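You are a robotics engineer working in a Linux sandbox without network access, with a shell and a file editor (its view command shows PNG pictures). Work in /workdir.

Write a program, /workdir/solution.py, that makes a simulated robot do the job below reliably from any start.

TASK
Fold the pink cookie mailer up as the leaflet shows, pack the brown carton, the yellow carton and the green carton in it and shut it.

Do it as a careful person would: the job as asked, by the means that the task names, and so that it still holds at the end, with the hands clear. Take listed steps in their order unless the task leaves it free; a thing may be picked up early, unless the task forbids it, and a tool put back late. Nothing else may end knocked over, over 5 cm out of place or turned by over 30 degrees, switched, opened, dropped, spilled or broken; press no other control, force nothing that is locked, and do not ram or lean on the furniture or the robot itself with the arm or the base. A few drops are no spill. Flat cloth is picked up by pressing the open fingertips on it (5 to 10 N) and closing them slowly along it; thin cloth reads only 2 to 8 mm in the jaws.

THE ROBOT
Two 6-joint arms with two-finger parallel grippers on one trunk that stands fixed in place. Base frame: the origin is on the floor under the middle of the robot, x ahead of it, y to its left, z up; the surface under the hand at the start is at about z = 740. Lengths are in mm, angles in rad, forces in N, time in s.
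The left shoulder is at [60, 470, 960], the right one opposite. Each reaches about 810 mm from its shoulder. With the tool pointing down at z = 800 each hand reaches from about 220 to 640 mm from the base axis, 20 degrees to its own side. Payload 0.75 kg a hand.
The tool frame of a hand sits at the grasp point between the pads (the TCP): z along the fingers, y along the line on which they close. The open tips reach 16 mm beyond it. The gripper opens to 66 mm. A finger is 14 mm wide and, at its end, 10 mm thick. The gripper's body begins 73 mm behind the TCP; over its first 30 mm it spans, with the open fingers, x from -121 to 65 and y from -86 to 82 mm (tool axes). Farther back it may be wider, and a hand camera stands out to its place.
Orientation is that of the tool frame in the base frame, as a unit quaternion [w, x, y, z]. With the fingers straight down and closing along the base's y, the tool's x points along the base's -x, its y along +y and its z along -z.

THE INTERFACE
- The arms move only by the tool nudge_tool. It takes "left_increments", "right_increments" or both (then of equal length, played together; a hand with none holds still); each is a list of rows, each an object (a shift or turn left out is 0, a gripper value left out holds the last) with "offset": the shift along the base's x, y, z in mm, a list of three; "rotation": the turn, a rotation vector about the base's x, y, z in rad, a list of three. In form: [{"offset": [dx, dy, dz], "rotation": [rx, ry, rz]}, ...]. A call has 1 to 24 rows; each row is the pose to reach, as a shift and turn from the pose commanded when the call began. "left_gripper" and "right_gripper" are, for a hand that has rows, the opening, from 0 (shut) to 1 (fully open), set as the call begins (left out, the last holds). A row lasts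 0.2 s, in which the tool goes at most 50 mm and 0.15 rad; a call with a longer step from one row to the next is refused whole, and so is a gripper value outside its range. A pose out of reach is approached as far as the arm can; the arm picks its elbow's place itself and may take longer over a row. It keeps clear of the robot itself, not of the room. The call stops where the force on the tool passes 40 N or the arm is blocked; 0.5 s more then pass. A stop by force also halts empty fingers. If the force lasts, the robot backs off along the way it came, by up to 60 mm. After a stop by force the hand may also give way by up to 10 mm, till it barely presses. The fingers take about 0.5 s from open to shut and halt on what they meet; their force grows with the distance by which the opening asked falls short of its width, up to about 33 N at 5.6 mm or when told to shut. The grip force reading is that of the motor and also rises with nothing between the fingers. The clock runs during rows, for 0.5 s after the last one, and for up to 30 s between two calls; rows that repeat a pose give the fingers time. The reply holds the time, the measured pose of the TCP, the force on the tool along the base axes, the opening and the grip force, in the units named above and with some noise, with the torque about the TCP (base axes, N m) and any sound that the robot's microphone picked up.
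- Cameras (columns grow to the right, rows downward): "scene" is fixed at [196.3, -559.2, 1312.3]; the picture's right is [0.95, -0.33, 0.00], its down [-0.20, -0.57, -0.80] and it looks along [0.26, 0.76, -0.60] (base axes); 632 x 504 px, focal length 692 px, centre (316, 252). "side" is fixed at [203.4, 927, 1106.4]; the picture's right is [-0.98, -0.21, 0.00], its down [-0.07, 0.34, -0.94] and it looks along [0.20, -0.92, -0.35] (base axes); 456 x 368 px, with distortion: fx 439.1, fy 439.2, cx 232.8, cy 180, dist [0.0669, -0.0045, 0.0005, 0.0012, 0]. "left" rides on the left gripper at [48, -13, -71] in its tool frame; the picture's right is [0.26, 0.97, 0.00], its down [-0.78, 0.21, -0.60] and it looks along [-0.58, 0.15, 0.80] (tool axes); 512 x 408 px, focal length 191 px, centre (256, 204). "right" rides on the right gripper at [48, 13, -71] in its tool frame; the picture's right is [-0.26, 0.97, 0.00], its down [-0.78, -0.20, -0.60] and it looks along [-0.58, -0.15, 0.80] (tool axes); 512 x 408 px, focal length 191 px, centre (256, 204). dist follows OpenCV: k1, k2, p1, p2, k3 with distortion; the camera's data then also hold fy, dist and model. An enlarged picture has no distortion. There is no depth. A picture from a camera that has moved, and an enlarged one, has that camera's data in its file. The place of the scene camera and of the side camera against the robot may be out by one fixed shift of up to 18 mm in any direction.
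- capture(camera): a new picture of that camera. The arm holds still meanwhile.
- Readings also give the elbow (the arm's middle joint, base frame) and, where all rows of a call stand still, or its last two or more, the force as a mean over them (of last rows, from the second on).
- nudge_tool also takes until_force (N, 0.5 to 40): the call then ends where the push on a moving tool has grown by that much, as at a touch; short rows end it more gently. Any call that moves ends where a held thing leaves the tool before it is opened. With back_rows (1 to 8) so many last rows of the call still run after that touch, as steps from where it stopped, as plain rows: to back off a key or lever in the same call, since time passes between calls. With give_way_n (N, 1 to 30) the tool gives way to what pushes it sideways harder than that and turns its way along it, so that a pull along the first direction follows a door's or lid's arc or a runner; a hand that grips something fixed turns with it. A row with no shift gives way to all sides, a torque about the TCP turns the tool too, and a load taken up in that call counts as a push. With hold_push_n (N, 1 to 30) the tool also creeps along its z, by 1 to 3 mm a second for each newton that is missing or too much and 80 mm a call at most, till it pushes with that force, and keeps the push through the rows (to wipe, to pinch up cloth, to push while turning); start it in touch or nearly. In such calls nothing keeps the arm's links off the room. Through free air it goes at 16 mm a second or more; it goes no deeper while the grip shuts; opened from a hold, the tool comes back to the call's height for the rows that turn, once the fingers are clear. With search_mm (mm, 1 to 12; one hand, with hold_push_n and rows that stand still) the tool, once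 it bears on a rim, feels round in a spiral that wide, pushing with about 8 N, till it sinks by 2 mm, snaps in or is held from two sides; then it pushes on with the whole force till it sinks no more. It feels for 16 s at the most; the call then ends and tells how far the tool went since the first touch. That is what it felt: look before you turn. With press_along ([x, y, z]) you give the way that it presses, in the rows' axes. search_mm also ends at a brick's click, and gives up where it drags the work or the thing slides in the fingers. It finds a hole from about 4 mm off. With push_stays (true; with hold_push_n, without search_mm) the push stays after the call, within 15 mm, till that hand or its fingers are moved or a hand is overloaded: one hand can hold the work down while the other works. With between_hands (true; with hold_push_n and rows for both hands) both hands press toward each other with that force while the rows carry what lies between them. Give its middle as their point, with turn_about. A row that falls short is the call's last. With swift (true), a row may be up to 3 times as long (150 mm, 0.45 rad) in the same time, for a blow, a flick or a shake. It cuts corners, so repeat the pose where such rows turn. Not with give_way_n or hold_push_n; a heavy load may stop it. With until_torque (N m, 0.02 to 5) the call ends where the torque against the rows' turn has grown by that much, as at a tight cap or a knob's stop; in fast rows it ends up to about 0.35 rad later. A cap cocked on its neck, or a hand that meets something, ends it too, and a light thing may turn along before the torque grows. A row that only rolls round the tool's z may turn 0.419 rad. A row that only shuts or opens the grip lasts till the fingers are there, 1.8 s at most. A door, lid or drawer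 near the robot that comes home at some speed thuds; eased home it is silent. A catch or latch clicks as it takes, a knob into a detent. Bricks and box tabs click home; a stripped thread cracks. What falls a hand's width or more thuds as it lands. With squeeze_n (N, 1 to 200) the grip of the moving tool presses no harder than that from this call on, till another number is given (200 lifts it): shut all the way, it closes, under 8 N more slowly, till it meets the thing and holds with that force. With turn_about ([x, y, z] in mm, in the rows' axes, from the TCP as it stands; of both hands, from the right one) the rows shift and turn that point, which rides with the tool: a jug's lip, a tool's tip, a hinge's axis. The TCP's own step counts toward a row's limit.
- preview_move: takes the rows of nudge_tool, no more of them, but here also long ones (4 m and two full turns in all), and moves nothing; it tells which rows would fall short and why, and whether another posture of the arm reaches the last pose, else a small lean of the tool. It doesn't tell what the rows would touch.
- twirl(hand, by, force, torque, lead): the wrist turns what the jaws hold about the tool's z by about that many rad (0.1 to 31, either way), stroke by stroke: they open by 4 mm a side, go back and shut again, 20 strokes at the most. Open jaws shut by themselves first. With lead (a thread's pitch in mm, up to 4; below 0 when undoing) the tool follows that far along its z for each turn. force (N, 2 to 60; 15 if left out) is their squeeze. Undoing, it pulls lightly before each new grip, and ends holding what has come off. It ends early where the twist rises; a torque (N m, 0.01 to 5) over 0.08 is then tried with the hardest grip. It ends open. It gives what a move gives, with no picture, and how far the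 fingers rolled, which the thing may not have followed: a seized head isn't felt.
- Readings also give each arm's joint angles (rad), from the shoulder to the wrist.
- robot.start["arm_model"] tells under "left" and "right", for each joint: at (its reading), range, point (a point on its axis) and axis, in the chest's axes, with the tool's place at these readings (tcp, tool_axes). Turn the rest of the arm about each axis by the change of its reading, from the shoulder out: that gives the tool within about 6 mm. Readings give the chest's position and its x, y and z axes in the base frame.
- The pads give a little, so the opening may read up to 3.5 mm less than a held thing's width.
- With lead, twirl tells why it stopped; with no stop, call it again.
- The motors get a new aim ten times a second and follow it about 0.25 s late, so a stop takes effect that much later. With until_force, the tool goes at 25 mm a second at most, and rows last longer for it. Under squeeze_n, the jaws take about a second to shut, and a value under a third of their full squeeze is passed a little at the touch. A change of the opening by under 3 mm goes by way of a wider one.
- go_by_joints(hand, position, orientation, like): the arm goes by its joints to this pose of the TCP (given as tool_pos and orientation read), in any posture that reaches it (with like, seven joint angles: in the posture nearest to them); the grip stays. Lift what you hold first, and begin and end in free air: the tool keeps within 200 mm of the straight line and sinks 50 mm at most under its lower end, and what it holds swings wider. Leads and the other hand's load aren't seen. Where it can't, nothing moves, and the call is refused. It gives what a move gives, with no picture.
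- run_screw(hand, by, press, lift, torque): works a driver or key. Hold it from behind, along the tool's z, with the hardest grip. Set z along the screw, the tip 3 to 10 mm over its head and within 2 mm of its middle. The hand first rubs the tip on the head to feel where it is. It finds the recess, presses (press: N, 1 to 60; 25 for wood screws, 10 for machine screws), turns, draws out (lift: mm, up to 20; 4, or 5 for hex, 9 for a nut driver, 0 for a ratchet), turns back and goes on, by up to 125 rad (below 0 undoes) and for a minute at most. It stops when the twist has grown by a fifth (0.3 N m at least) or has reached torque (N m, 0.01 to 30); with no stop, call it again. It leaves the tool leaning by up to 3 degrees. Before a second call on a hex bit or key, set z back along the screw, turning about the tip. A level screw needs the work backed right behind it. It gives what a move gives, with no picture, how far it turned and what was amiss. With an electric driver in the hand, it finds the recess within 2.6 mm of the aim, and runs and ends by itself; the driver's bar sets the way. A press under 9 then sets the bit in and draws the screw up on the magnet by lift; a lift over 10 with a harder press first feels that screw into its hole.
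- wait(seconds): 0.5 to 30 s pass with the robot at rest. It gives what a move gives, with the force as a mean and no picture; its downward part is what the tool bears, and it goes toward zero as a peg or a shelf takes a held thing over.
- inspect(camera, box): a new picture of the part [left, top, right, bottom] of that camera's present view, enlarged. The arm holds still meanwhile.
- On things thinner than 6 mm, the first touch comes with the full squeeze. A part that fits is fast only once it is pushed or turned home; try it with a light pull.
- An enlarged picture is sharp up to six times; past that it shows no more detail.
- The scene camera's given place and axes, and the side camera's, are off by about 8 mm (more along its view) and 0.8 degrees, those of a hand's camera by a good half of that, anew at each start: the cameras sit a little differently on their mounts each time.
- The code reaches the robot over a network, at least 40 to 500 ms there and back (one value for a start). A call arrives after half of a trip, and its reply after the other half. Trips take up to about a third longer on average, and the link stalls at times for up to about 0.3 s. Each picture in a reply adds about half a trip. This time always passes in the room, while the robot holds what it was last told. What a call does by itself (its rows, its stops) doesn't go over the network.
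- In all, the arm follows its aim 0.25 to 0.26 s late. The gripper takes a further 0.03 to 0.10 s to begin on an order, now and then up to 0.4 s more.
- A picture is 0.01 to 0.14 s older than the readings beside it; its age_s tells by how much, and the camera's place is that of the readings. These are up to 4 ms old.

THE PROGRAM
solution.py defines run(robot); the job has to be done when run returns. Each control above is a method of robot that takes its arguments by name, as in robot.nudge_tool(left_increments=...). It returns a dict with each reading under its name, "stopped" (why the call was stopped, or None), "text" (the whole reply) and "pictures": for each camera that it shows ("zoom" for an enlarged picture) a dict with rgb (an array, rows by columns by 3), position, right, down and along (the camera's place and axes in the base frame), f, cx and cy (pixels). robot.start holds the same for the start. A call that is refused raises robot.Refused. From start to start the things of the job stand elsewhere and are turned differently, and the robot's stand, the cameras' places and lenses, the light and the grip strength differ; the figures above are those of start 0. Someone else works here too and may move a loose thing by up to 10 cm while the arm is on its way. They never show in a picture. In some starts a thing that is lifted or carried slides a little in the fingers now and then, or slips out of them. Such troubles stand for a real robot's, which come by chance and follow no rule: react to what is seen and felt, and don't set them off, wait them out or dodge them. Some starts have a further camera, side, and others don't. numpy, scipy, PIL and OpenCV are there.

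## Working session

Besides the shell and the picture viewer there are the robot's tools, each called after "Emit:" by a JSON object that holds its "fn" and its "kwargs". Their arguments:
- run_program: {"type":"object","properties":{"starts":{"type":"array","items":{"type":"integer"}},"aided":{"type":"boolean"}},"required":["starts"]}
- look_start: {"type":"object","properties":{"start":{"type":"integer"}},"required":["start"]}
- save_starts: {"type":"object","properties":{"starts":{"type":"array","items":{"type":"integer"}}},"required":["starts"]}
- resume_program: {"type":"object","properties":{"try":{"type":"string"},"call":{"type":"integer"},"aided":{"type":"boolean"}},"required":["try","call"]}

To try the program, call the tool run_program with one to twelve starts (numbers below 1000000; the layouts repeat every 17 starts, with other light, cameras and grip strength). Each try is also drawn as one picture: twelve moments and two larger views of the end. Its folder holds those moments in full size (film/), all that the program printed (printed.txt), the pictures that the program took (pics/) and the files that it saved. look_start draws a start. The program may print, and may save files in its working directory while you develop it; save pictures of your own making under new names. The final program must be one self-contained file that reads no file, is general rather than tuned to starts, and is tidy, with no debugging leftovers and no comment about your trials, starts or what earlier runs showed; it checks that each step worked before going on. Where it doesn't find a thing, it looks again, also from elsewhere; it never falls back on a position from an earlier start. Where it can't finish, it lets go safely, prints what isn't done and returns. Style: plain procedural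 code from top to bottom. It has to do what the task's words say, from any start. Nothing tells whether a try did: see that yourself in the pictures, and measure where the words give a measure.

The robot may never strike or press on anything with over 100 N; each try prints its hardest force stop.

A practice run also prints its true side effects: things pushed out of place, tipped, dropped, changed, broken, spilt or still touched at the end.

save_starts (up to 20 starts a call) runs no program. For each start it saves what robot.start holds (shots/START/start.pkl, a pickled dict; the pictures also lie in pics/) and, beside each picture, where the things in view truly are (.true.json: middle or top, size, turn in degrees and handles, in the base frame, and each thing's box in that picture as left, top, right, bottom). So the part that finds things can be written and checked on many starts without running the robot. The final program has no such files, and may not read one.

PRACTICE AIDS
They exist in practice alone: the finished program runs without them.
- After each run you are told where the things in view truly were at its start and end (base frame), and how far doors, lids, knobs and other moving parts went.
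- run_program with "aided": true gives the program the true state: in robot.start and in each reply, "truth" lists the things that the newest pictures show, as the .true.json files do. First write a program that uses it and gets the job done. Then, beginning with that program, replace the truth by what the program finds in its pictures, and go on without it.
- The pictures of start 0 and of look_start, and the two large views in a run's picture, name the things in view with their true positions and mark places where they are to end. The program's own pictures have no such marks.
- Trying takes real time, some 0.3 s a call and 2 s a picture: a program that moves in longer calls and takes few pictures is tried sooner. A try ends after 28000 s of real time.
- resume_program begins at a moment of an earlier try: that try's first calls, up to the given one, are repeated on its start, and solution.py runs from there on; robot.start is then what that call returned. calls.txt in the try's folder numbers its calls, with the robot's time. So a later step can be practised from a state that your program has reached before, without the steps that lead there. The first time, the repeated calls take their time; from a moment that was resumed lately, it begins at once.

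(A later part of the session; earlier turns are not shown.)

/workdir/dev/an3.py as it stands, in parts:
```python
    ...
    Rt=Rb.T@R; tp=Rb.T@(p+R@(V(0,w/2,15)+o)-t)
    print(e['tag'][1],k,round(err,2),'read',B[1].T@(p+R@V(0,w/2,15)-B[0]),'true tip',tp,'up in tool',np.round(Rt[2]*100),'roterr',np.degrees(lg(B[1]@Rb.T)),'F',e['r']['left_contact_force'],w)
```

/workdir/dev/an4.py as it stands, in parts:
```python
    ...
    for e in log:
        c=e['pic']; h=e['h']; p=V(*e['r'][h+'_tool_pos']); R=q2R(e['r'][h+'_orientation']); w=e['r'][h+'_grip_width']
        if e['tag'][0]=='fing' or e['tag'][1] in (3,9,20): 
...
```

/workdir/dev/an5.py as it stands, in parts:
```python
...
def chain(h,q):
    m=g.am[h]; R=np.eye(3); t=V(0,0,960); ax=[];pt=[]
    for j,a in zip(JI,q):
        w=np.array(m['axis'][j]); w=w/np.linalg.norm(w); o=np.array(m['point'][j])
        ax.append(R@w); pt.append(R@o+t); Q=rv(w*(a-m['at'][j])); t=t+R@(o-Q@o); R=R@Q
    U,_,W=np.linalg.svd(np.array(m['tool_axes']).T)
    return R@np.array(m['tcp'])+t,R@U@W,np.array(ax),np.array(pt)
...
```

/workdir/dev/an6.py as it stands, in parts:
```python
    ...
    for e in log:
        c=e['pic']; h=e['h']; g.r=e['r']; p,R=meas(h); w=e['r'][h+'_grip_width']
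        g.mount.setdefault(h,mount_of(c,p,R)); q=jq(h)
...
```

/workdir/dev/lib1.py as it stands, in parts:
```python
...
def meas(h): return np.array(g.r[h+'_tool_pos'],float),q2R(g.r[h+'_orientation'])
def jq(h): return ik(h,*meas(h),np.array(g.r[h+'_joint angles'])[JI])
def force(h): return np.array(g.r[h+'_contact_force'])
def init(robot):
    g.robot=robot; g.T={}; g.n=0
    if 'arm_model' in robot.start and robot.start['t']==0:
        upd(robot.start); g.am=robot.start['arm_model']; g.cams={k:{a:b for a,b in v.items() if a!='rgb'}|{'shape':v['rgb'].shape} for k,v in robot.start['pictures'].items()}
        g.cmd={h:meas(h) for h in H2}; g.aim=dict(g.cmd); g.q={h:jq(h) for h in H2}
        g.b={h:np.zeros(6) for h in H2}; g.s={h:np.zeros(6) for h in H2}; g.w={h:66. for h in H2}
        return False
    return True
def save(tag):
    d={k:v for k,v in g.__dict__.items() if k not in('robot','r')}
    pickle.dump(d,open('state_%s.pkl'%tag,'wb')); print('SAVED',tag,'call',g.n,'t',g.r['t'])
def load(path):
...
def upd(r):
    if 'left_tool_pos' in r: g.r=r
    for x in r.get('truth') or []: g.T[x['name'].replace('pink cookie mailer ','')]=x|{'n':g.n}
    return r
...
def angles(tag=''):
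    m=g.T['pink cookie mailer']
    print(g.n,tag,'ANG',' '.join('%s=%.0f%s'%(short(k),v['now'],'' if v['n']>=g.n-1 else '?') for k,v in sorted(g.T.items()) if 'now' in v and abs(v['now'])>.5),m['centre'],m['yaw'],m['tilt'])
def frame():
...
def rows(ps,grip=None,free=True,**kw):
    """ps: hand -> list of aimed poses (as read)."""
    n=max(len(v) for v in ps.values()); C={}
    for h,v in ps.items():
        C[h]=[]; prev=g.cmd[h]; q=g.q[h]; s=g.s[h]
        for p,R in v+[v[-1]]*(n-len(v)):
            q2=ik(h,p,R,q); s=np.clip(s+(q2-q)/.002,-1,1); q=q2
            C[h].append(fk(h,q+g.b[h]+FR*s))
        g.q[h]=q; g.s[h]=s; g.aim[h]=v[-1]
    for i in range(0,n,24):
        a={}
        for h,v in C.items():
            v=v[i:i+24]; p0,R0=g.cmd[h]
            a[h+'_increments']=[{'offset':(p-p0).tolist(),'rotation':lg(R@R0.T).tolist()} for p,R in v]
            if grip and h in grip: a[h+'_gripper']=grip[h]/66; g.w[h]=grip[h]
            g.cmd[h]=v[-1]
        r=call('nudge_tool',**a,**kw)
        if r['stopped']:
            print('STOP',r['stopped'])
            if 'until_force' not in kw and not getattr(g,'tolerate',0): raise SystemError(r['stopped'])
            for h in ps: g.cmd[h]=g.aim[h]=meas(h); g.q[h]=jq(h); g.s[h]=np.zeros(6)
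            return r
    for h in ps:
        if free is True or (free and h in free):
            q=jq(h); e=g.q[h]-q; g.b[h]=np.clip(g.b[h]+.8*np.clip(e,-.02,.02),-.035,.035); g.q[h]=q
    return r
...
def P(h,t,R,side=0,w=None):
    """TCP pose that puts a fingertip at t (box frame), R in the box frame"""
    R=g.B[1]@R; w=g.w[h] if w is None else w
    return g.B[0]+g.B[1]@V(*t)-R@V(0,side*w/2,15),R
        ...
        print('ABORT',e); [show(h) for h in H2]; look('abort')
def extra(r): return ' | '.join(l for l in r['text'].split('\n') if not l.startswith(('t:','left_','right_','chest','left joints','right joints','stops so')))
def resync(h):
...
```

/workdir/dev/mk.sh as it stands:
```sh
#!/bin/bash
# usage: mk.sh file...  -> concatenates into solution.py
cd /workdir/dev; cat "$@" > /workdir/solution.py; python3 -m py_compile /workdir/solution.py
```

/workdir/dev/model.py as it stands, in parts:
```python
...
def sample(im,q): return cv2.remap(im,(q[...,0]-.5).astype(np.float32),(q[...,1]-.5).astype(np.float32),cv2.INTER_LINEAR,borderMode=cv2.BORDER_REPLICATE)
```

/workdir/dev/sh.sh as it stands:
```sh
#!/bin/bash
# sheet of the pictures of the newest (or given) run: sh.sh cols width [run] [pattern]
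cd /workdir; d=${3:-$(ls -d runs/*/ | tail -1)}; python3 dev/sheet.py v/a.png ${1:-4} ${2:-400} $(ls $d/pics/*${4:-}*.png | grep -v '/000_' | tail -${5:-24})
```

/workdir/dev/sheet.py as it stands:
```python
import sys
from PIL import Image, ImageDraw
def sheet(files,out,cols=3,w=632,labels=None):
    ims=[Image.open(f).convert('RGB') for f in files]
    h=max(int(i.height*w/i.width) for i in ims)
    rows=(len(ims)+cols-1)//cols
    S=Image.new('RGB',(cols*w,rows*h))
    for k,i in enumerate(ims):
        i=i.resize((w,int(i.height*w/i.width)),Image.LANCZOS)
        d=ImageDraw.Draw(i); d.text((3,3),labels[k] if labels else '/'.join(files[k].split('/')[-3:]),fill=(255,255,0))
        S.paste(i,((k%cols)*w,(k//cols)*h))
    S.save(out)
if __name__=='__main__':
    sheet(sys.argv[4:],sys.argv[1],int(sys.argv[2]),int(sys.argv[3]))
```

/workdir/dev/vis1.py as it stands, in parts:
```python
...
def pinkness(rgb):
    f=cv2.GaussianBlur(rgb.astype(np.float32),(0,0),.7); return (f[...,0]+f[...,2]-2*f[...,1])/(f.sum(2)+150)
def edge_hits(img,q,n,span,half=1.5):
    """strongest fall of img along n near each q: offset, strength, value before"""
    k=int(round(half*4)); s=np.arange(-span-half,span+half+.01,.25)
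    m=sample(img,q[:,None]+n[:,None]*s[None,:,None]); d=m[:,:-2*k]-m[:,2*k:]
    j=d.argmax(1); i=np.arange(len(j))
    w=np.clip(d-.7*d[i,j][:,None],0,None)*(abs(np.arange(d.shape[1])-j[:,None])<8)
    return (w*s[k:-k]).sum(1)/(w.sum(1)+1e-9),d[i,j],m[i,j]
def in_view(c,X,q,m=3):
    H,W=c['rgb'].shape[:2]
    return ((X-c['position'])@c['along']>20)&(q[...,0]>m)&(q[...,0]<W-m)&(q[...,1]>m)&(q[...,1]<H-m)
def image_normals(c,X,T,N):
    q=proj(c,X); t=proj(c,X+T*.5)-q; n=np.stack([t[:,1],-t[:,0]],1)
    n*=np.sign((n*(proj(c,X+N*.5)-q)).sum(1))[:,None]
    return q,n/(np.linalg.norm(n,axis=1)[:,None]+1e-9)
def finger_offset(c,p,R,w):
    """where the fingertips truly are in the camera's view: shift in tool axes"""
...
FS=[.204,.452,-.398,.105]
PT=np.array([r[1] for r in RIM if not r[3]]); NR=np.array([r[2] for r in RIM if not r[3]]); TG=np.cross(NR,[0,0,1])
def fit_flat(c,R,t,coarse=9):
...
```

```bash
cd /workdir && ls runs/011_start12 && grep -rl "order box" runs | head; cd dev && cat > lib2.py <<'E'
import math, pickle, time
import cv2
import numpy as np
from scipy.optimize import least_squares
from scipy.spatial.transform import Rotation as Rot
np.set_printoptions(precision=1, suppress=True, linewidth=200)
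DOWN=np.diag([-1.,1.,-1.]); H2=('left','right'); SIDE={'left':1,'right':-1}; OTHER={'left':'right','right':'left'}
def V(*a): return np.array(a,float)
def rv(v):
    x,y,z=v; a=math.sqrt(x*x+y*y+z*z)+1e-12; K=np.array([[0,-z,y],[z,0,-x],[-y,x,0]])/a
    return np.eye(3)+math.sin(a)*K+(1-math.cos(a))*K@K
def rx(d): return rv([math.radians(d),0,0])
def ry(d): return rv([0,math.radians(d),0])
def rz(d): return rv([0,0,math.radians(d)])
def q2R(q): return Rot.from_quat([q[1],q[2],q[3],q[0]]).as_matrix()
def lg(R): return Rot.from_matrix(R).as_rotvec()
def norm(v): return float(np.linalg.norm(v))
def sin(d): return math.sin(math.radians(d))
def cos(d): return math.cos(math.radians(d))
class G: pass
g=G()
JI=[0,1,3,4,5,6]
FR=V(3,11,7.5,3.5,4,2.5)*1e-3
def fk(h,q,jac=False):
    at,axes,points,tcp,T=g.arm[h]
    R=np.eye(3); t=V(0,0,960); ax=[];pt=[]
    for a,w,o in zip(q-at,axes,points):
        ax.append(R@w); pt.append(R@o+t); Q=rv(w*a); t=t+R@(o-Q@o); R=R@Q
    p=R@tcp+t
    if jac: return p,R@T,np.vstack([np.cross(ax,p-np.array(pt)).T,np.array(ax).T])
    return p,R@T
def ik(h,p,R,q):
    q=np.array(q,float)
    for _ in range(40):
        a,T,J=fk(h,q,True); e=np.r_[p-a,200*lg(R@T.T)]; J[3:]*=200
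        if norm(e)<.02: break
        d=np.linalg.solve(J.T@J+np.eye(6)*10,J.T@e); q+=d*min(1,.4/np.abs(d).max())
    return q
def tfk(h,q,k=None):
    k=g.k[h] if k is None else k; p,R=fk(h,q+k[:6]); return p+k[12:15],R
def tik(h,p,R,q): k=g.k[h]; return ik(h,p-k[12:15],R,q+k[:6])-k[:6]
def read(h): return np.array(g.r[h+'_tool_pos'],float),q2R(g.r[h+'_orientation'])
def jq(h): return ik(h,*read(h),np.array(g.r[h+'_joint angles'])[JI])
def meas(h): return tfk(h,jq(h))
def force(h): return np.array(g.r[h+'_contact_force'])
def cam_axes(c): return np.array([c['right'],c['down'],c['along']])
def init(robot):
    g.robot=robot; g.T={}; g.n=0
    upd(robot.start); g.arm={}; g.range={}; g.mount={}
    g.cams={k:{a:b for a,b in v.items() if a!='rgb'}|{'shape':v['rgb'].shape} for k,v in robot.start['pictures'].items()}
    for h in H2:
        m=robot.start['arm_model'][h]; ax=np.array(m['axis'])[JI]; U,_,W=np.linalg.svd(np.array(m['tool_axes']).T)
        g.arm[h]=(np.array(m['at'])[JI],ax/np.linalg.norm(ax,axis=1)[:,None],np.array(m['point'])[JI],np.array(m['tcp']),U@W)
        g.range[h]=np.array(m['range'])[JI]; p,R=read(h); c=g.cams[h]; g.mount[h]=(R.T@(c['position']-p),cam_axes(c)@R)
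    g.k={h:np.zeros(15) for h in H2}
    g.cmd={h:read(h) for h in H2}; g.aim=dict(g.cmd); g.q={h:jq(h) for h in H2}
    g.b={h:np.zeros(6) for h in H2}; g.s={h:np.zeros(6) for h in H2}; g.w={h:66. for h in H2}
def save(tag):
    d={k:v for k,v in g.__dict__.items() if k not in('robot','r')}
    pickle.dump(d,open('state_%s.pkl'%tag,'wb')); print('SAVED',tag,'call',g.n,'t',g.r['t'])
def load(robot,path):
    g.robot=robot; g.__dict__.update(pickle.load(open(path,'rb'))); upd(robot.start)
def call(name,**kw):
    r=getattr(g.robot,name)(**kw); g.n+=1; return upd(r)
def upd(r):
    if 'left_tool_pos' in r: g.r=r
    for x in r.get('truth') or []: g.T[x['name'].replace('pink cookie mailer ','')]=x|{'n':g.n}
    return r
def tip(h,side=0):
    p,R=meas(h); return p+R@V(0,side*g.r[h+'_grip_width']/2,14)
def tob(P): return (P-g.B[0])@g.B[1]
def tow(P): return np.asarray(P,float)@g.B[1].T+g.B[0]
def show(h,tag='',side=0):
    p,R=meas(h); cp,cR=g.aim[h]
    print(g.n,tag,h[0],'tip',tob(tip(h,side)),'err',g.B[1].T@(p-cp),'F',g.B[1].T@force(h),'w',g.r[h+'_grip_width'],g.r[h+'_grasp_force'],(g.r['stopped'] or '')[:90])
def short(k): return ''.join(w[0] for w in k.split()) if k!='lid' else k
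def angles(tag=''):
    m=g.T['pink cookie mailer']
    print(g.n,tag,'ANG',' '.join('%s=%.0f%s'%(short(k),v['now'],'' if v['n']>=g.n-1 else '?') for k,v in sorted(g.T.items()) if 'now' in v and abs(v['now'])>.5),m['centre'],m['yaw']+90,m['tilt'])
def frame():
    m=g.T['pink cookie mailer']; d=getattr(g,'dB',(V(0,0,0),0)); g.B=(V(*m['centre'][:2],740)+d[0],rz(m['yaw']+90+d[1]))
def rows(ps,grip=None,free=True,**kw):
    """ps: hand -> list of true poses."""
    n=max(len(v) for v in ps.values()); C={}
    for h,v in ps.items():
        C[h]=[]; q=g.q[h]; s=g.s[h]
        for p,R in v+[v[-1]]*(n-len(v)):
            q2=tik(h,p,R,q); s=np.clip(s+(q2-q)/.002,-1,1); q=q2
            C[h].append(fk(h,q+g.b[h]+FR*s))
        g.q[h]=q; g.s[h]=s; g.aim[h]=v[-1]
    for i in range(0,n,24):
        a={}
        for h,v in C.items():
            v=v[i:i+24]; p0,R0=g.cmd[h]
            a[h+'_increments']=[{'offset':(p-p0).tolist(),'rotation':lg(R@R0.T).tolist()} for p,R in v]
            if grip and h in grip: a[h+'_gripper']=grip[h]/66; g.w[h]=grip[h]
            g.cmd[h]=v[-1]
        r=call('nudge_tool',**a,**kw)
        x=extra(r)
        if x: print('   >',x[:300])
        if r['stopped']:
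            print('STOP',r['stopped'])
            for h in ps: g.cmd[h]=read(h); g.aim[h]=meas(h); g.q[h]=jq(h); g.s[h]=np.zeros(6)
            if 'until_force' not in kw and not getattr(g,'tolerate',0): raise SystemError(r['stopped'])
            return r
    for h in ps:
        if free is True or (free and h in free):
            q=jq(h); e=g.q[h]-q; g.b[h]=np.clip(g.b[h]+.8*np.clip(e,-.02,.02),-.035,.035); g.q[h]=q
    return r
def line(a,b,step=30,turn=.11):
    w=lg(b[1]@a[1].T); n=max(1,math.ceil(norm(b[0]-a[0])/step),math.ceil(norm(w)/turn))
    return [(a[0]+(b[0]-a[0])*k/n,rv(w*k/n)@a[1]) for k in range(1,n+1)]
def path(h,wps,step=30):
    out=[];a=g.aim[h]
    for b in wps: out+=line(a,b,step); a=b
    return out
def P(h,t,R,side=0,w=None):
    """TCP pose that puts a fingertip at t (box frame), R in the box frame"""
    R=g.B[1]@R; w=g.w[h] if w is None else w
    return tow(t)-R@V(0,side*w/2,14),R
def go(h,wps,step=30,grip=None,**kw):
    if isinstance(wps,tuple): wps=[wps]
    return rows({h:path(h,wps,step)},None if grip is None else {h:grip},**kw)
def go2(l,r,step=30,grip=None,**kw):
    if isinstance(l,tuple): l=[l]
    if isinstance(r,tuple): r=[r]
    return rows({'left':path('left',l,step),'right':path('right',r,step)},grip,**kw)
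def settle(h,tol=1.,n=3):
    for _ in range(n):
        if norm(meas(h)[0]-g.aim[h][0])<tol: break
        rows({h:[g.aim[h]]})
def proj(c,P):
    d=np.asarray(P,float)-c['position']; z=d@c['along']
    return np.stack([c['cx']+c['f']*(d@c['right'])/z,c['cy']+c['f']*(d@c['down'])/z],-1)
def zoom(cam,t,mm=100):
    X=tow(t); c=g.cams[cam]
    if cam in H2: c=hand_cam(cam,jq(cam),c,g.k[cam])
    q=proj(c,X); s=mm*c['f']/((X-c['position'])@c['along']); H,W=c['shape'][:2]
    b=[max(0,q[0]-s),max(0,q[1]-s*.8),min(W,q[0]+s),min(H,q[1]+s*.8)]
    return call('inspect',camera=cam,box=[int(x) for x in b])
def look(tag='',t=(0,0,30),mm=200,cam='scene'):
    zoom(cam,t,mm); angles(tag)
def cap(cam): return call('capture',camera=cam)
def run(robot):
    try: main(robot)
    except SystemError as e:
        print('ABORT',e); [show(h) for h in H2]; look('abort')
def extra(r): return ' | '.join(l for l in r['text'].split('\n') if l and not l.startswith(('t:','left_','right_','chest','left joints','right joints','stops so')))
def resync(h):
    q=jq(h); g.q[h]=q; g.aim[h]=meas(h); g.cmd[h]=fk(h,q+g.b[h]+FR*g.s[h])
def hand_cam(h,q,c,k):
    """the hand camera's true place for joint readings q under the corrections k"""
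    p,R=tfk(h,q,k); m,A=g.mount[h]; A=A@rv(k[9:12]).T@R.T
    return dict(c,position=p+R@(m+k[6:9]),right=A[0],down=A[1],along=A[2])
E
cat > cal2.py <<'E'
def finger_marks(w):
    X=[];T=[];N=[]
    for s in (1,-1):
        a=V(4.9,s*(w/2+1.2),15); b=V(4.9,s*w/2,15); d=V(-4.9,s*w/2,15)
        for P0,P1 in ((a+V(*FS[:2],-1)*[1,s,1]*11,a),(b,d),(d,d+V(*FS[2:],-1)*[1,s,1]*16)):
            t=(P1-P0)/np.linalg.norm(P1-P0)
            for k in np.linspace(.08,.92,10): X.append(P0+(P1-P0)*k); T.append(t); N.append(X[-1]-V(0,s*(w/2+3.5),6))
    return np.array(X),np.array(T),np.array(N)
def blank_hits(c,R,t,span):
    M=pinkness(c['rgb']); Y=c['rgb'].astype(np.float32).mean(2)
    dark=Y<.45*np.median(Y[M>.06]) if (M>.06).any() else Y<60
    dark=cv2.dilate(cv2.morphologyEx(dark.astype(np.uint8),cv2.MORPH_OPEN,np.ones((9,9))),np.ones((5,5))).astype(np.float32)
    X=PT@R.T+t; q,n=image_normals(c,X,TG@R.T,NR@R.T); off,st,before=edge_hits(M,q,n,span); tgt=q+n*off[:,None]
    ok=in_view(c,X,q)&(st>.025)&(before>.04)&(sample(dark,tgt[None])[0]<.5)
    return PT[ok],n[ok],tgt[ok]
def finger_hits(c,p,R,w):
    o=finger_offset(c,p,R,w)[0]; X,T,N=finger_marks(w); z=c['f']/190
    Y=-cv2.GaussianBlur(c['rgb'].astype(np.float32).mean(2),(0,0),.7)
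    W=(X+o)@R.T+p; q,n=image_normals(c,W,T@R.T,N@R.T); off,st,_=edge_hits(Y,q,n,z); ok=(st>12)&in_view(c,W,q)
    return X[ok],n[ok]/z,(q+n*off[:,None])[ok]
SIG=np.r_[.015,.015,.015,.05,.05,.08,5,5,5,.01,.01,.01,1,1,1.5]
def bundle(views):
    t0,R0=g.B
    def res(x):
        out=[x[:15]/SIG*.7,x[15:30]/SIG*.7,x[30:]/V(50,50,2,20)*.7]; Rb=rz(x[33])@R0; tb=t0+x[30:33]
        for v in views:
            k=x[:15] if v['h']=='left' else x[15:30]; c=hand_cam(v['h'],v['q'],v['c'],k); X,n,tgt=v['hits']
            t,R=tfk(v['h'],v['q'],k) if v['fing'] else (tb,Rb)
            out.append(((proj(c,X@R.T+t)-tgt)*n).sum(1)*(1 if v['fing'] else .5))
        return np.concatenate(out)
    r=least_squares(res,np.r_[g.k['left'],g.k['right'],0,0,0,0],loss='soft_l1',f_scale=.5,x_scale=np.r_[SIG,SIG,10,10,2,1],max_nfev=25); x=r.x
    g.k={'left':x[:15],'right':x[15:30]}; g.B=(t0+x[30:33],rz(x[33])@R0)
    for h in H2: g.aim[h]=meas(h)
    print('bundle',np.median(abs(r.fun))*2,x[30:]); [print('  ',k[:6]*1000,k[6:9],k[9:12]*1000,k[12:]) for k in g.k.values()]
def snap(h,box=None):
    r=cap(h) if box is None else call('inspect',camera=h,box=box)
    return hand_cam(h,jq(h),list(r['pictures'].values())[0],g.k[h])
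def feasible(h,p,R,q=None,m=.12):
    q=tik(h,p,R,g.q[h] if q is None else q); rg=g.range[h]
    return norm(tfk(h,q)[0]-p)<.2 and (q>rg[:,0]+m).all() and (q<rg[:,1]-m).all() and q[2]>.3
def park(h): return V(330,SIDE[h]*380,1010),DOWN
def calibrate():
    rng=np.random.default_rng(1); views=[]
    for h in H2:
        s=SIDE[h]; go(OTHER[h],park(OTHER[h])); go(h,(V(330,s*100+30,960),DOWN))
        for tilt,lean,roll in [(0,0,0),(40,10,40),(15,-30,85),(-20,10,60),(10,-40,0),(45,-15,-40),(15,15,-85),(-15,-25,-50)]:
            for tries in range(2000):
                j=rng.normal(size=3)*tries/30
                R=rx(-s*(tilt+j[0]))@ry(lean+j[1])@rz(s*roll+j[2])@DOWN
                p=g.B[0]+V(rng.uniform(-80,100),s*rng.uniform(-80,220),rng.uniform(100,140))
                pts=[p+R@V(x,y,z) for x,y,z in [(-125,0,-110),(-125,0,-150),(65,0,-70),(0,90,-73),(0,-90,-73),(0,0,-220),(0,33,15),(0,-33,15)]]
                if any(a[2]<800 or (a[0]<230 and a[2]<890) or a[0]>590 for a in pts): continue
                c=p+R@g.mount[h][0]; d=R@V(-.3,s*.08,.95); hit=tob(c+d*(740-c[2])/d[2])
                if -50<hit[0]<150 and abs(hit[1])<130 and feasible(h,p,R): break
            go(h,(p,R),step=40); c=snap(h); q=jq(h); b=fit_flat(c,g.B[1],g.B[0])
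            if b: views.append(dict(h=h,q=q,c=c,fing=0,hits=blank_hits(c,b[0],b[1],1.5)))
            if tilt in (0,10): views.append(dict(h=h,q=q,c=c,fing=1,hits=finger_hits(c,*meas(h),g.r[h+'_grip_width'])))
        c=snap(h,[170,120,345,260]); views.append(dict(h=h,q=jq(h),c=c,fing=1,hits=finger_hits(c,*meas(h),g.r[h+'_grip_width'])))
        go(h,(V(330,s*100+30,960),DOWN))
    bundle(views)
E
cat > e.py <<'E'
def main(robot):
    init(robot); frame(); B=g.B; calibrate(); g.dB=(g.B[0]-B[0],math.degrees(lg(g.B[1]@B[1].T)[2]))
    go2(park('left'),park('right')); look('cal'); save('cal')
E
./mk.sh lib2.py model.py vis1.py cal2.py e.py; grep -n "def cam_axes" vis1.py; grep -ri "order box" /workdir/runs/*/*.txt | head -3
```

```text
calls.txt
film
film.png
log.pkl
pics
printed.txt
solution.py
2:def cam_axes(c): return np.array([c['right'],c['down'],c['along']])
```

Emit:
{"fn": "run_program", "kwargs": {"starts": [12], "aided": true}}

```text
start 12: the program crashed; ended at 94 s after 41 calls; force stops 0; side effects: none; picture: runs/013_start12/film.png
truly, at the start (base frame, mm): pink cookie mailer middle [359.0, 110.0, 741.0], turned -81.0 degrees; brown carton middle [499.0, -126.0, 754.0], turned -180.0 degrees; pink cookie mailer inside top [363.0, 111.0, 743.0], turned -81.0 degrees; yellow carton middle [381.0, -163.0, 754.0], turned 39.0 degrees; green carton middle [273.0, -218.0, 754.0], turned 24.0 degrees; orange star disc middle [368.0, -436.0, 760.0], turned -90.0 degrees; blue clover disc middle [448.0, -436.0, 760.0], turned -90.0 degrees; pink cookie mailer right inner wall middle [386.0, -74.0, 741.0], turned to -0.0 degrees (shut 90.0, open 0.0); wooden disc rest middle [368.0, -436.0, 749.0], turned -90.0 degrees; yellow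 flower disc middle [288.0, -436.0, 760.0], turned -90.0 degrees; pink cookie mailer right wall top middle [382.0, -43.0, 741.0], turned to -0.0 degrees (shut 90.0, open 0.0); pink cookie mailer front wall middle [279.0, 99.0, 741.0], turned to 0.0 degrees (shut 90.0, open 0.0); red press knob middle [543.0, -436.0, 754.0], turned -90.0 degrees; pink cookie mailer left front ear middle [264.0, 210.0, 741.0], turned to -0.0 degrees (shut 90.0, open 0.0); pink cookie mailer right outer wall middle [377.0, -11.0, 741.0], turned to -0.0 degrees (shut 90.0, open 0.0); pink cookie mailer right front ear middle [297.0, -12.0, 741.0], turned to -0.0 degrees (shut 90.0, open 0.0)
truly, at the end (base frame, mm): pink cookie mailer middle [359.0, 110.0, 741.0], turned -81.0 degrees; brown carton middle [499.0, -126.0, 754.0], turned -180.0 degrees; pink cookie mailer inside top [363.0, 111.0, 743.0], turned -81.0 degrees; yellow carton middle [381.0, -163.0, 754.0], turned 39.0 degrees; green carton middle [273.0, -218.0, 754.0], turned 24.0 degrees; pink cookie mailer right wall top middle [382.0, -43.0, 741.0], turned to -0.0 degrees (shut 90.0, open 0.0); pink cookie mailer right outer wall middle [377.0, -11.0, 741.0], turned to -0.0 degrees (shut 90.0, open 0.0); pink cookie mailer right inner wall middle [386.0, -74.0, 741.0], turned to -0.0 degrees (shut 90.0, open 0.0); pink cookie mailer right front ear middle [297.0, -12.0, 741.0], turned to -0.0 degrees (shut 90.0, open 0.0); pink cookie mailer right back ear middle [454.0, 11.0, 741.0], turned to 0.0 degrees (shut 90.0, open 0.0); pink cookie mailer right lid wing middle [532.0, 32.0, 741.0], turned to 0.0 degrees (shut 90.0, open 0.0); pink cookie mailer front wall middle [279.0, 99.0, 741.0], turned to 0.0 degrees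 (shut 90.0, open 0.0); pink cookie mailer back wall middle [438.0, 122.0, 741.0], turned to -0.0 degrees (shut 90.0, open 0.0); pink cookie mailer lid middle [516.0, 134.0, 741.0], turned to -0.0 degrees (shut 90.0, open 0.0); pink cookie mailer left inner wall middle [331.0, 295.0, 741.0], turned to -0.0 degrees (shut 90.0, open 0.0); pink cookie mailer left wall top middle [336.0, 264.0, 741.0], turned to -0.0 degrees (shut 90.0, open 0.0)
truly, parts that move: pink cookie mailer right inner wall turns from 90 (shut) to 0 (open) degrees: -0 at the start, -0 to -0 on the way, -0 at the end; pink cookie mailer right wall top turns from 90 (shut) to 0 (open) degrees: -0 at the start, -0 to -0 on the way, -0 at the end; pink cookie mailer front wall turns from 90 (shut) to 0 (open) degrees: 0 at the start, 0 to 0 on the way, 0 at the end; pink cookie mailer left front ear turns from 90 (shut) to 0 (open) degrees: -0 at the start, -0 to -0 on the way, -0 at the end; pink cookie mailer right outer wall turns from 90 (shut) to 0 (open) degrees: -0 at the start, -0 to -0 on the way, -0 at the end; pink cookie mailer right front ear turns from 90 (shut) to 0 (open) degrees: -0 at the start, -0 to -0 on the way, -0 at the end; pink cookie mailer left outer wall turns from 90 (shut) to 0 (open) degrees: -0 at the start, -0 to -0 on the way, -0 at the end; pink cookie mailer back wall turns from 90 (shut) to 0 (open) degrees: -0 at the start, -0 to -0 on the way, -0 at the end
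   > left hand out of reach, approached as far as the arm can: row 5 (row 5: the arm can't take that pose from this posture; short by 14.0 mm and 0.122 rad)
   > right hand out of reach, approached as far as the arm can: row 10 (row 10: joint 6 at its end (1 is at the shoulder); short by 14.0 mm and 0.105 rad)
   > right hand out of reach, approached as far as the arm can: row 1 (row 1: joint 6 at its end (1 is at the shoulder); short by 14.0 mm and 0.07 rad)
bundle 0.510581790121766 [ 6.7 -1.9  2.1 -1.3]
   [ -20.2  -14.2    8.2   67.9  -34.3 -147.4] [ 0.6 -5.   0.6] [ 3.3 11.7  0.8] [-0.  -0.7 -2.6]
   [-24.5  -1.   -3.9  26.6  16.  109.3] [-3.7  1.9  2.8] [-6.3 22.2  3. ] [0.  0.7 0.3]
Traceback (most recent call last):
  File "solution.py", line 145, in run
    try: main(robot)
         ~~~~^^^^^^^
  File "solution.py", line 329, in main
    go2(park('left'),park('right')); look('cal'); save('cal')
    ~~~^^^^^^^^^^^^^^^^^^^^^^^^^^^^
  File "solution.py", line 127, in go2
    return rows({'left':path('left',l,step),'right':path('right',r,step)},grip,**kw)
  File "solution.py", line 98, in rows
    r=call('nudge_tool',**a,**kw)
  File "solution.py", line 64, in call
    r=getattr(g.robot,name)(**kw); g.n+=1; return upd(r)
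Refused: row 1 steps farther than a row can; nothing moved
```

```bash
cd /workdir/dev && python3 - <<'E'
s=open('lib2.py').read()
old=s[s.index("        g.q[h]=q; g.s[h]=s; g.aim[h]=v[-1]\n"):s.index("        a={}\n        for h,v in C.items():")]
new='''        g.q[h]=q; g.s[h]=s; g.aim[h]=v[-1]
    D={h:[] for h in C}
    for i in range(n):
        a={h:(C[h][i-1] if i else g.cmd[h],C[h][i]) for h in C}; m=max(len(line(*a[h],48,.145)) for h in C)
        for h in C: D[h]+=line(*a[h],n=m)
    C=D
    for i in range(0,len(C[h]),24):
'''
s=s.replace(old,new)
s=s.replace('''def line(a,b,step=30,turn=.11):
    w=lg(b[1]@a[1].T); n=max(1,''','''def line(a,b,step=30,turn=.11,n=None):
    w=lg(b[1]@a[1].T); n=n or max(1,''')
s+='''def solve(h,p,R):
    """joint readings for a true pose, wrist unflipped, inside the ranges; None if there are none"""
    rg=g.range[h]; d=p-V(60,SIDE[h]*470,0); a=math.atan2(d[1],d[0])
    for q in (g.q[h],tik(h,p,DOWN,g.q[h]*V(1,1,1,0,0,0)+V(0,0,0,0,1.3,g.q[h][0]))):
        q=tik(h,p,R,q)
        if q[4]<0: q=tik(h,p,R,q*V(1,1,1,1,-1,1)+V(0,0,0,math.pi,0,math.pi))
        q=(q+math.pi)%(2*math.pi)-math.pi
        if norm(tfk(h,q)[0]-p)<.2 and (q>rg[:,0]+.08).all() and (q<rg[:,1]-.08).all() and q[2]>.25 and q[4]>0: return q
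def jpath(h,goal,q0=None):
    q0=g.q[h] if q0 is None else q0; q=solve(h,*goal)
    if q is None: raise SystemError('out of reach %s %s'%(h,goal[0]))
    n=max(1,math.ceil(np.abs((q-q0)*V(1.6,1.6,1.3,1,1,1)).max()/.12))
    return [tfk(h,q0+(q-q0)*k/n) for k in range(1,n+1)]
def goj(h,goal,grip=None): return rows({h:jpath(h,goal)},None if grip is None else {h:grip})
'''
open('lib2.py','w').write(s)
s=open('cal2.py').read()
s=s.replace("and feasible(h,p,R): break","and solve(h,p,R) is not None and solve(h,p,R)[4]>.3: break").replace("go(h,(p,R),step=40); c=snap","goj(h,(p,R)); c=snap").replace("        go(h,(V(330,s*100+30,960),DOWN))\n    bundle","        goj(h,(V(330,s*100+30,960),DOWN))\n    bundle")
open('cal2.py','w').write(s)
E
./mk.sh lib2.py model.py vis1.py cal2.py e.py
```

```text
(no output)
```

Emit:
{"fn": "run_program", "kwargs": {"starts": [12], "aided": true}}

```text
start 12: the program ran to its end; ended at 125 s after 43 calls; force stops 0; side effects: none; picture: runs/014_start12/film.png
truly, at the start (base frame, mm): pink cookie mailer middle [359.0, 110.0, 741.0], turned -81.0 degrees; brown carton middle [499.0, -126.0, 754.0], turned -180.0 degrees; pink cookie mailer inside top [363.0, 111.0, 743.0], turned -81.0 degrees; yellow carton middle [381.0, -163.0, 754.0], turned 39.0 degrees; green carton middle [273.0, -218.0, 754.0], turned 24.0 degrees; orange star disc middle [368.0, -436.0, 760.0], turned -90.0 degrees; blue clover disc middle [448.0, -436.0, 760.0], turned -90.0 degrees; pink cookie mailer right inner wall middle [386.0, -74.0, 741.0], turned to -0.0 degrees (shut 90.0, open 0.0); wooden disc rest middle [368.0, -436.0, 749.0], turned -90.0 degrees; yellow flower disc middle [288.0, -436.0, 760.0], turned -90.0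 degrees; pink cookie mailer right wall top middle [382.0, -43.0, 741.0], turned to -0.0 degrees (shut 90.0, open 0.0); pink cookie mailer front wall middle [279.0, 99.0, 741.0], turned to 0.0 degrees (shut 90.0, open 0.0); red press knob middle [543.0, -436.0, 754.0], turned -90.0 degrees; pink cookie mailer left front ear middle [264.0, 210.0, 741.0], turned to -0.0 degrees (shut 90.0, open 0.0); pink cookie mailer right outer wall middle [377.0, -11.0, 741.0], turned to -0.0 degrees (shut 90.0, open 0.0); pink cookie mailer right front ear middle [297.0, -12.0, 741.0], turned to -0.0 degrees (shut 90.0, open 0.0)
truly, at the end (base frame, mm): pink cookie mailer middle [359.0, 110.0, 741.0], turned -81.0 degrees; brown carton middle [499.0, -126.0, 754.0], turned -180.0 degrees; pink cookie mailer inside top [363.0, 111.0, 743.0], turned -81.0 degrees; yellow carton middle [381.0, -163.0, 754.0], turned 39.0 degrees; green carton middle [273.0, -218.0, 754.0], turned 24.0 degrees; orange star disc middle [368.0, -436.0, 760.0], turned -90.0 degrees; yellow flower disc middle [288.0, -436.0, 760.0], turned -90.0 degrees; wooden disc rest middle [368.0, -436.0, 749.0], turned -90.0 degrees; pink cookie mailer left inner wall middle [331.0, 295.0, 741.0], turned to -0.0 degrees (shut 90.0, open 0.0); blue clover disc middle [448.0, -436.0, 760.0], turned -90.0 degrees; pink cookie mailer left wall top middle [336.0, 264.0, 741.0], turned to -0.0 degrees (shut 90.0, open 0.0); pink cookie mailer left outer wall middle [340.0, 232.0, 741.0], turned to -0.0 degrees (shut 90.0, open 0.0); clear press barrel middle [498.0, -516.0, 787.0], turned -90.0 degrees; pink cookie mailer left back ear middle [420.0, 233.0, 741.0], turned to 0.0 degrees (shut 90.0, open 0.0); pink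 cookie mailer left front ear middle [264.0, 210.0, 741.0], turned to -0.0 degrees (shut 90.0, open 0.0); press foot ring middle [328.0, -561.0, 752.0], turned -90.0 degrees
truly, parts that move: pink cookie mailer right inner wall turns from 90 (shut) to 0 (open) degrees: -0 at the start, -0 to -0 on the way, -0 at the end; pink cookie mailer right wall top turns from 90 (shut) to 0 (open) degrees: -0 at the start, -0 to -0 on the way, -0 at the end; pink cookie mailer front wall turns from 90 (shut) to 0 (open) degrees: 0 at the start, 0 to 0 on the way, 0 at the end; pink cookie mailer left front ear turns from 90 (shut) to 0 (open) degrees: -0 at the start, -0 to -0 on the way, -0 at the end; pink cookie mailer right outer wall turns from 90 (shut) to 0 (open) degrees: -0 at the start, -0 to -0 on the way, -0 at the end; pink cookie mailer right front ear turns from 90 (shut) to 0 (open) degrees: -0 at the start, -0 to -0 on the way, -0 at the end; pink cookie mailer left outer wall turns from 90 (shut) to 0 (open) degrees: -0 at the start, -0 to -0 on the way, -0 at the end; pink cookie mailer back wall turns from 90 (shut) to 0 (open) degrees: -0 at the start, -0 to -0 on the way, -0 at the end
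bundle 0.5592081065155527 [ 6.3 -6.2  2.4 -1.3]
   [ -14.4   -0.    -6.3   72.5  -37.1 -144.1] [ 0.5 -6.   0.7] [-5.  11.1 -3.9] [-0.  -0.2  0.3]
   [-26.1 -14.9   9.2  23.8  19.  111.1] [-3.8  1.8  2.5] [-6.6 24.1  2.4] [ 0.   0.2 -2.7]
43 cal ANG  [359.0, 110.0, 741.0] 9.0 0
SAVED cal call 43 t 124.1
```

```bash
cd /workdir/dev && cat > e.py <<'E'
def main(robot):
    load(robot,'/workdir/runs/014_start12/state_cal.pkl'); h='left'
    R0=rz(-90)@DOWN   # tool y = +u
    def pose(th,dz=0):
        # pivot: outer bottom edge of the inner finger
        R=ry(th)@R0; piv=V(-51.4+12.5,0+25,2.7+dz)
        return tow(piv-R@V(0,30+9.7,13.8)),g.B[1]@R
    goj(h,pose(-2,60)); go(h,pose(-2,10)); settle(h); show(h,'above',1)
    go(h,pose(-2,0),step=4); show(h,'at',1); go(h,pose(-2,-4),step=4,free=False); show(h,'press',1); cap(h); look('down',(-80,0,10),110)
    rows({h:[g.aim[h]]*6},{h:0},free=False,squeeze_n=5); show(h,'squeezed',1); cap(h); angles()
    for th in (8,18,30,45):
        go(h,pose(th,-4),free=False); show(h,'roll %d'%th,1); look('',(-80,0,10),110)
    cap(h)
    rows({h:[g.aim[h]]*3},{h:66},free=False); look('open',(-80,0,10),110)
    p,R=g.aim[h]; go(h,(p+V(0,0,80),R)); look('away',(-80,0,10),110)
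E
./mk.sh lib2.py model.py vis1.py cal2.py e.py
```

```text
(no output)
```

Emit:
{"fn": "resume_program", "kwargs": {"try": "014_start12", "call": 43, "aided": true}}

```text
start 12: the program ran to its end; ended at 153 s after 22 calls; force stops 0; side effects: none; picture: runs/015_start12/film.png
truly, at the start (base frame, mm): pink cookie mailer middle [359.0, 110.0, 741.0], turned -81.0 degrees; brown carton middle [499.0, -126.0, 754.0], turned -180.0 degrees; pink cookie mailer inside top [363.0, 111.0, 743.0], turned -81.0 degrees; yellow carton middle [381.0, -163.0, 754.0], turned 39.0 degrees; green carton middle [273.0, -218.0, 754.0], turned 24.0 degrees; orange star disc middle [368.0, -436.0, 760.0], turned -90.0 degrees; blue clover disc middle [448.0, -436.0, 760.0], turned -90.0 degrees; pink cookie mailer right inner wall middle [386.0, -74.0, 741.0], turned to -0.0 degrees (shut 90.0, open 0.0); wooden disc rest middle [368.0, -436.0, 749.0], turned -90.0 degrees; yellow flower disc middle [288.0, -436.0, 760.0], turned -90.0 degrees; pink cookie mailer right wall top middle [382.0, -43.0, 741.0], turned to -0.0 degrees (shut 90.0, open 0.0); pink cookie mailer front wall middle [279.0, 99.0, 741.0], turned to 0.0 degrees (shut 90.0, open 0.0); red press knob middle [543.0, -436.0, 754.0], turned -90.0 degrees; pink cookie mailer left front ear middle [264.0, 210.0, 741.0], turned to -0.0 degrees (shut 90.0, open 0.0); pink cookie mailer right outer wall middle [377.0, -11.0, 741.0], turned to -0.0 degrees (shut 90.0, open 0.0); pink cookie mailer right front ear middle [297.0, -12.0, 741.0], turned to -0.0 degrees (shut 90.0, open 0.0)
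truly, at the end (base frame, mm): pink cookie mailer middle [354.0, 109.0, 742.0], turned -82.0 degrees; brown carton middle [499.0, -126.0, 754.0], turned -180.0 degrees; pink cookie mailer inside top [358.0, 110.0, 743.0], turned -82.0 degrees; yellow carton middle [381.0, -163.0, 754.0], turned 39.0 degrees; green carton middle [273.0, -218.0, 754.0], turned 24.0 degrees; pink cookie mailer front wall middle [274.0, 98.0, 742.0], turned to 0.7 degrees (shut 90.0, open 0.0); pink cookie mailer left front ear middle [259.0, 209.0, 742.0], turned to 0.2 degrees (shut 90.0, open 0.0); pink cookie mailer left outer wall middle [336.0, 230.0, 742.0], turned to 0.6 degrees (shut 90.0, open 0.0); pink cookie mailer back wall middle [433.0, 121.0, 742.0], turned to 0.0 degrees (shut 90.0, open 0.0); pink cookie mailer left wall top middle [331.0, 262.0, 742.0], turned to 0.0 degrees (shut 90.0, open 0.0); pink cookie mailer right front ear middle [292.0, -13.0, 742.0], turned to 0.2 degrees (shut 90.0, open 0.0); pink cookie mailer left back ear middle [416.0, 232.0, 742.0], turned to 0.0 degrees (shut 90.0, open 0.0); pink cookie mailer right outer wall middle [371.0, -12.0, 742.0], turned to 0.4 degrees (shut 90.0, open 0.0); pink cookie mailer left inner wall middle [327.0, 294.0, 743.0], turned to 0.0 degrees (shut 90.0, open 0.0); pink cookie mailer right wall top middle [376.0, -44.0, 742.0], turned to -0.1 degrees (shut 90.0, open 0.0); pink cookie mailer right back ear middle [448.0, 9.0, 742.0], turned to 0.4 degrees (shut 90.0, open 0.0)
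truly, parts that move: pink cookie mailer right inner wall turns from 90 (shut) to 0 (open) degrees: -0 at the start, -0 to -0 on the way, -0 at the end; pink cookie mailer right wall top turns from 90 (shut) to 0 (open) degrees: -0 at the start, -0.1 to -0 on the way, -0.1 at the end; pink cookie mailer front wall turns from 90 (shut) to 0 (open) degrees: 0 at the start, 0 to 0.7 on the way, 0.7 at the end; pink cookie mailer left front ear turns from 90 (shut) to 0 (open) degrees: -0 at the start, -0 to 0.2 on the way, 0.2 at the end; pink cookie mailer right outer wall turns from 90 (shut) to 0 (open) degrees: -0 at the start, -0 to 0.8 on the way, 0.4 at the end; pink cookie mailer right front ear turns from 90 (shut) to 0 (open) degrees: -0 at the start, -0 to 0.2 on the way, 0.2 at the end; pink cookie mailer left outer wall turns from 90 (shut) to 0 (open) degrees: -0 at the start, -0 to 0.9 on the way, 0.6 at the end; pink cookie mailer back wall turns from 90 (shut) to 0 (open) degrees: -0 at the start, -0 to 0.1 on the way, 0 at the end
46 above l tip [-46.1  24.3  11.4] err [-0.4 -0.5 -0.7] F [-2.4  4.2  2.5] w 65.7 0.0 
47 at l tip [-45.8  23.3   3.7] err [-0.  -1.5  1.4] F [-0.5 -0.4  4. ] w 65.6 0.1 
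48 press l tip [-45.5  23.2   3.5] err [ 0.2 -1.7  5.2] F [-2.6  5.1 15.2] w 65.8 0.1 
50 down ANG  [359.0, 110.0, 741.0] 9.0 0
51 squeezed l tip [-48.8  22.    3.6] err [-1.5 -2.6  5.3] F [-4.7  9.3 16.7] w 62.3 3.5 
52  ANG  [359.0, 110.0, 741.0] 9.0 0
53 roll 8 l tip [-48.2  21.6   4.2] err [-0.3 -3.2  3.9] F [-2.   3.9 10.5] w 60.7 0.1 
54  ANG  [358.0, 109.0, 741.0] 9.0 0
55 roll 18 l tip [-60.1  25.    6.2] err [ 3.  -0.2 -0.2] F [-0.9  1.1  4.5] w 28.4 0.1 
56  ANG  [348.0, 110.0, 742.0] 9.0 0
57 roll 30 l tip [-73.9  28.3  13.2] err [-0.6  3.  -5.1] F [-3.4  4.1  1.7] w 0.0 12.6 
58  ANG  [344.0, 110.0, 742.0] 9.0 0
59 roll 45 l tip [-68.4  29.9  19.2] err [-1.3  4.5 -7.4] F [-3.8  3.8  0.1] w 0.0 12.6 
60  ANG  [344.0, 110.0, 742.0] 9.0 0
63 open ANG fw=1 low=1 row=1 [352.0, 108.0, 741.0] 9.0 0
65 away ANG fw=1 low=1 [354.0, 109.0, 742.0] 8.0 0
```

```bash
cd /workdir && dev/sh.sh 4 400
```

```text
(no output)
```

View /workdir/v/a.png

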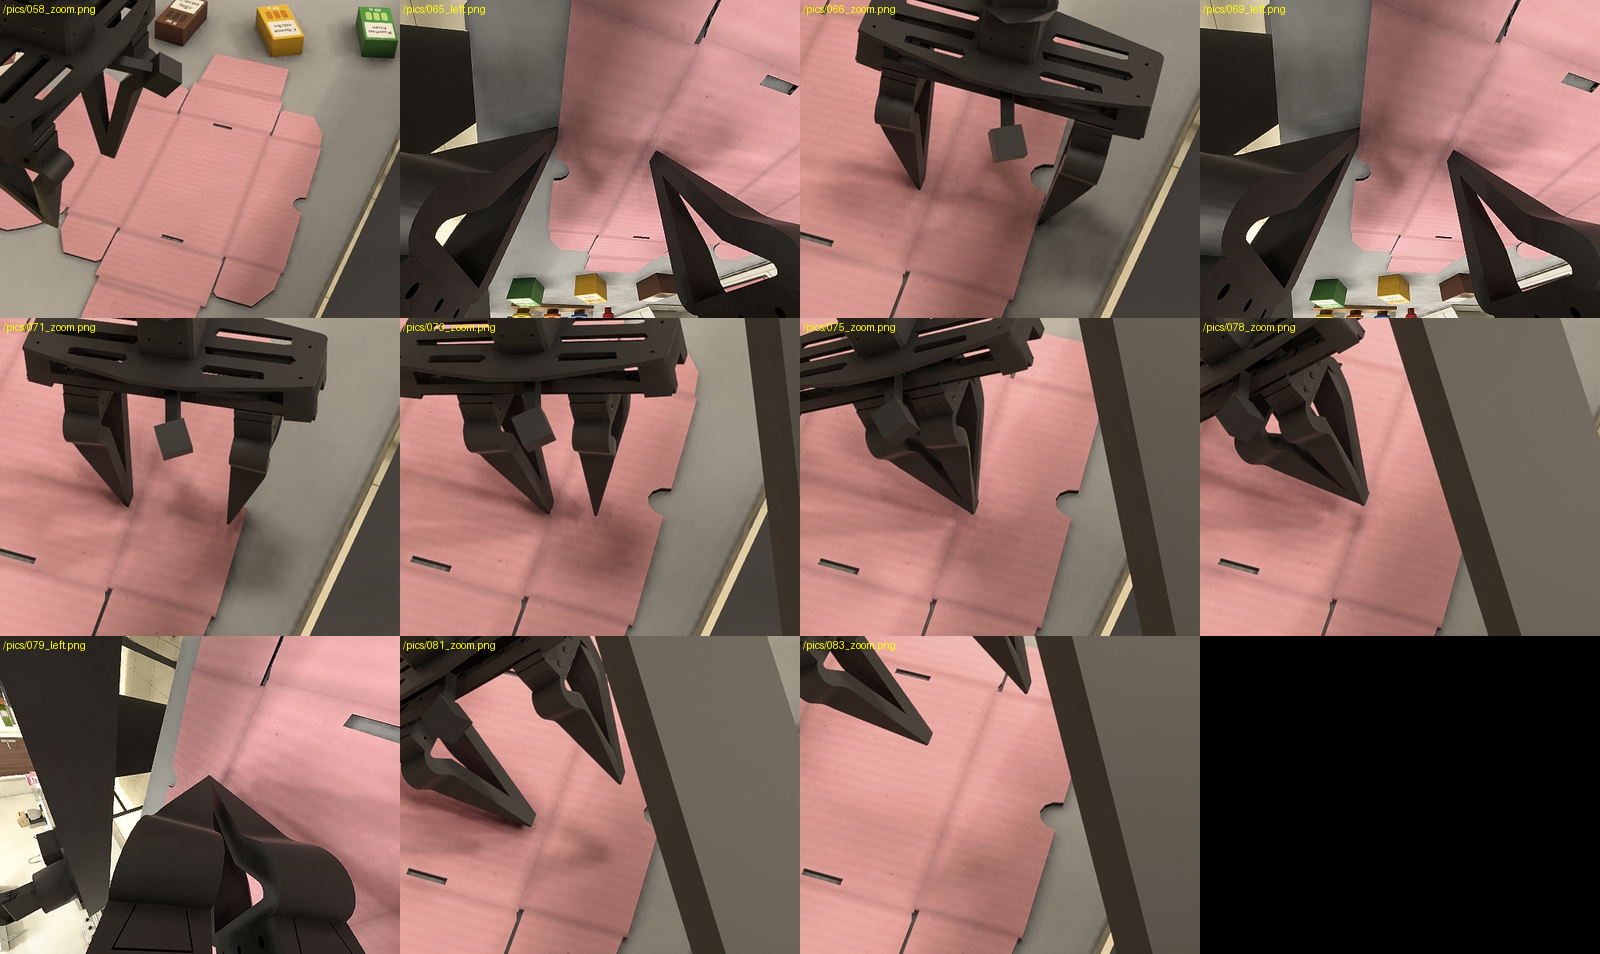

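```bash
cd /workdir/dev && cat > e.py <<'E'
def main(robot):
    load(robot,'/workdir/runs/014_start12/state_cal.pkl'); h='left'
    R0=rz(-90)@DOWN   # tool y = +u
    def pose(th,dz=0):
        # pivot: outer bottom edge of the inner finger
        R=ry(th)@R0; piv=V(-51.4+13.5,0+30,2.7+dz)
        return tow(piv-R@V(0,30+9.7,13.8)),g.B[1]@R
    def sh(t): show(h,t,1); print('     outer',tob(tip(h,-1)))
    goj(h,pose(-1,60)); go(h,pose(-1,10)); settle(h); sh('above')
    go(h,pose(-1,0),step=4); sh('at'); go(h,pose(-1,-4),step=4,free=False); sh('press'); look('down',(-90,30,5),50)
    rows({h:[g.aim[h]]*6},{h:56},free=False,squeeze_n=12); sh('squeezed'); look('',(-90,30,5),50)
    for th in (3,8,18,30,45):
        go(h,pose(th,-4),free=False); sh('roll %d'%th); look('',(-80,30,10),70)
    cap(h)
    rows({h:[g.aim[h]]*3},{h:66},free=False); look('open',(-80,0,10),110)
    p,R=g.aim[h]; go(h,(p+V(0,0,80),R)); look('away',(-80,0,10),110)
E
./mk.sh lib2.py model.py vis1.py cal2.py e.py
```

```text
(no output)
```

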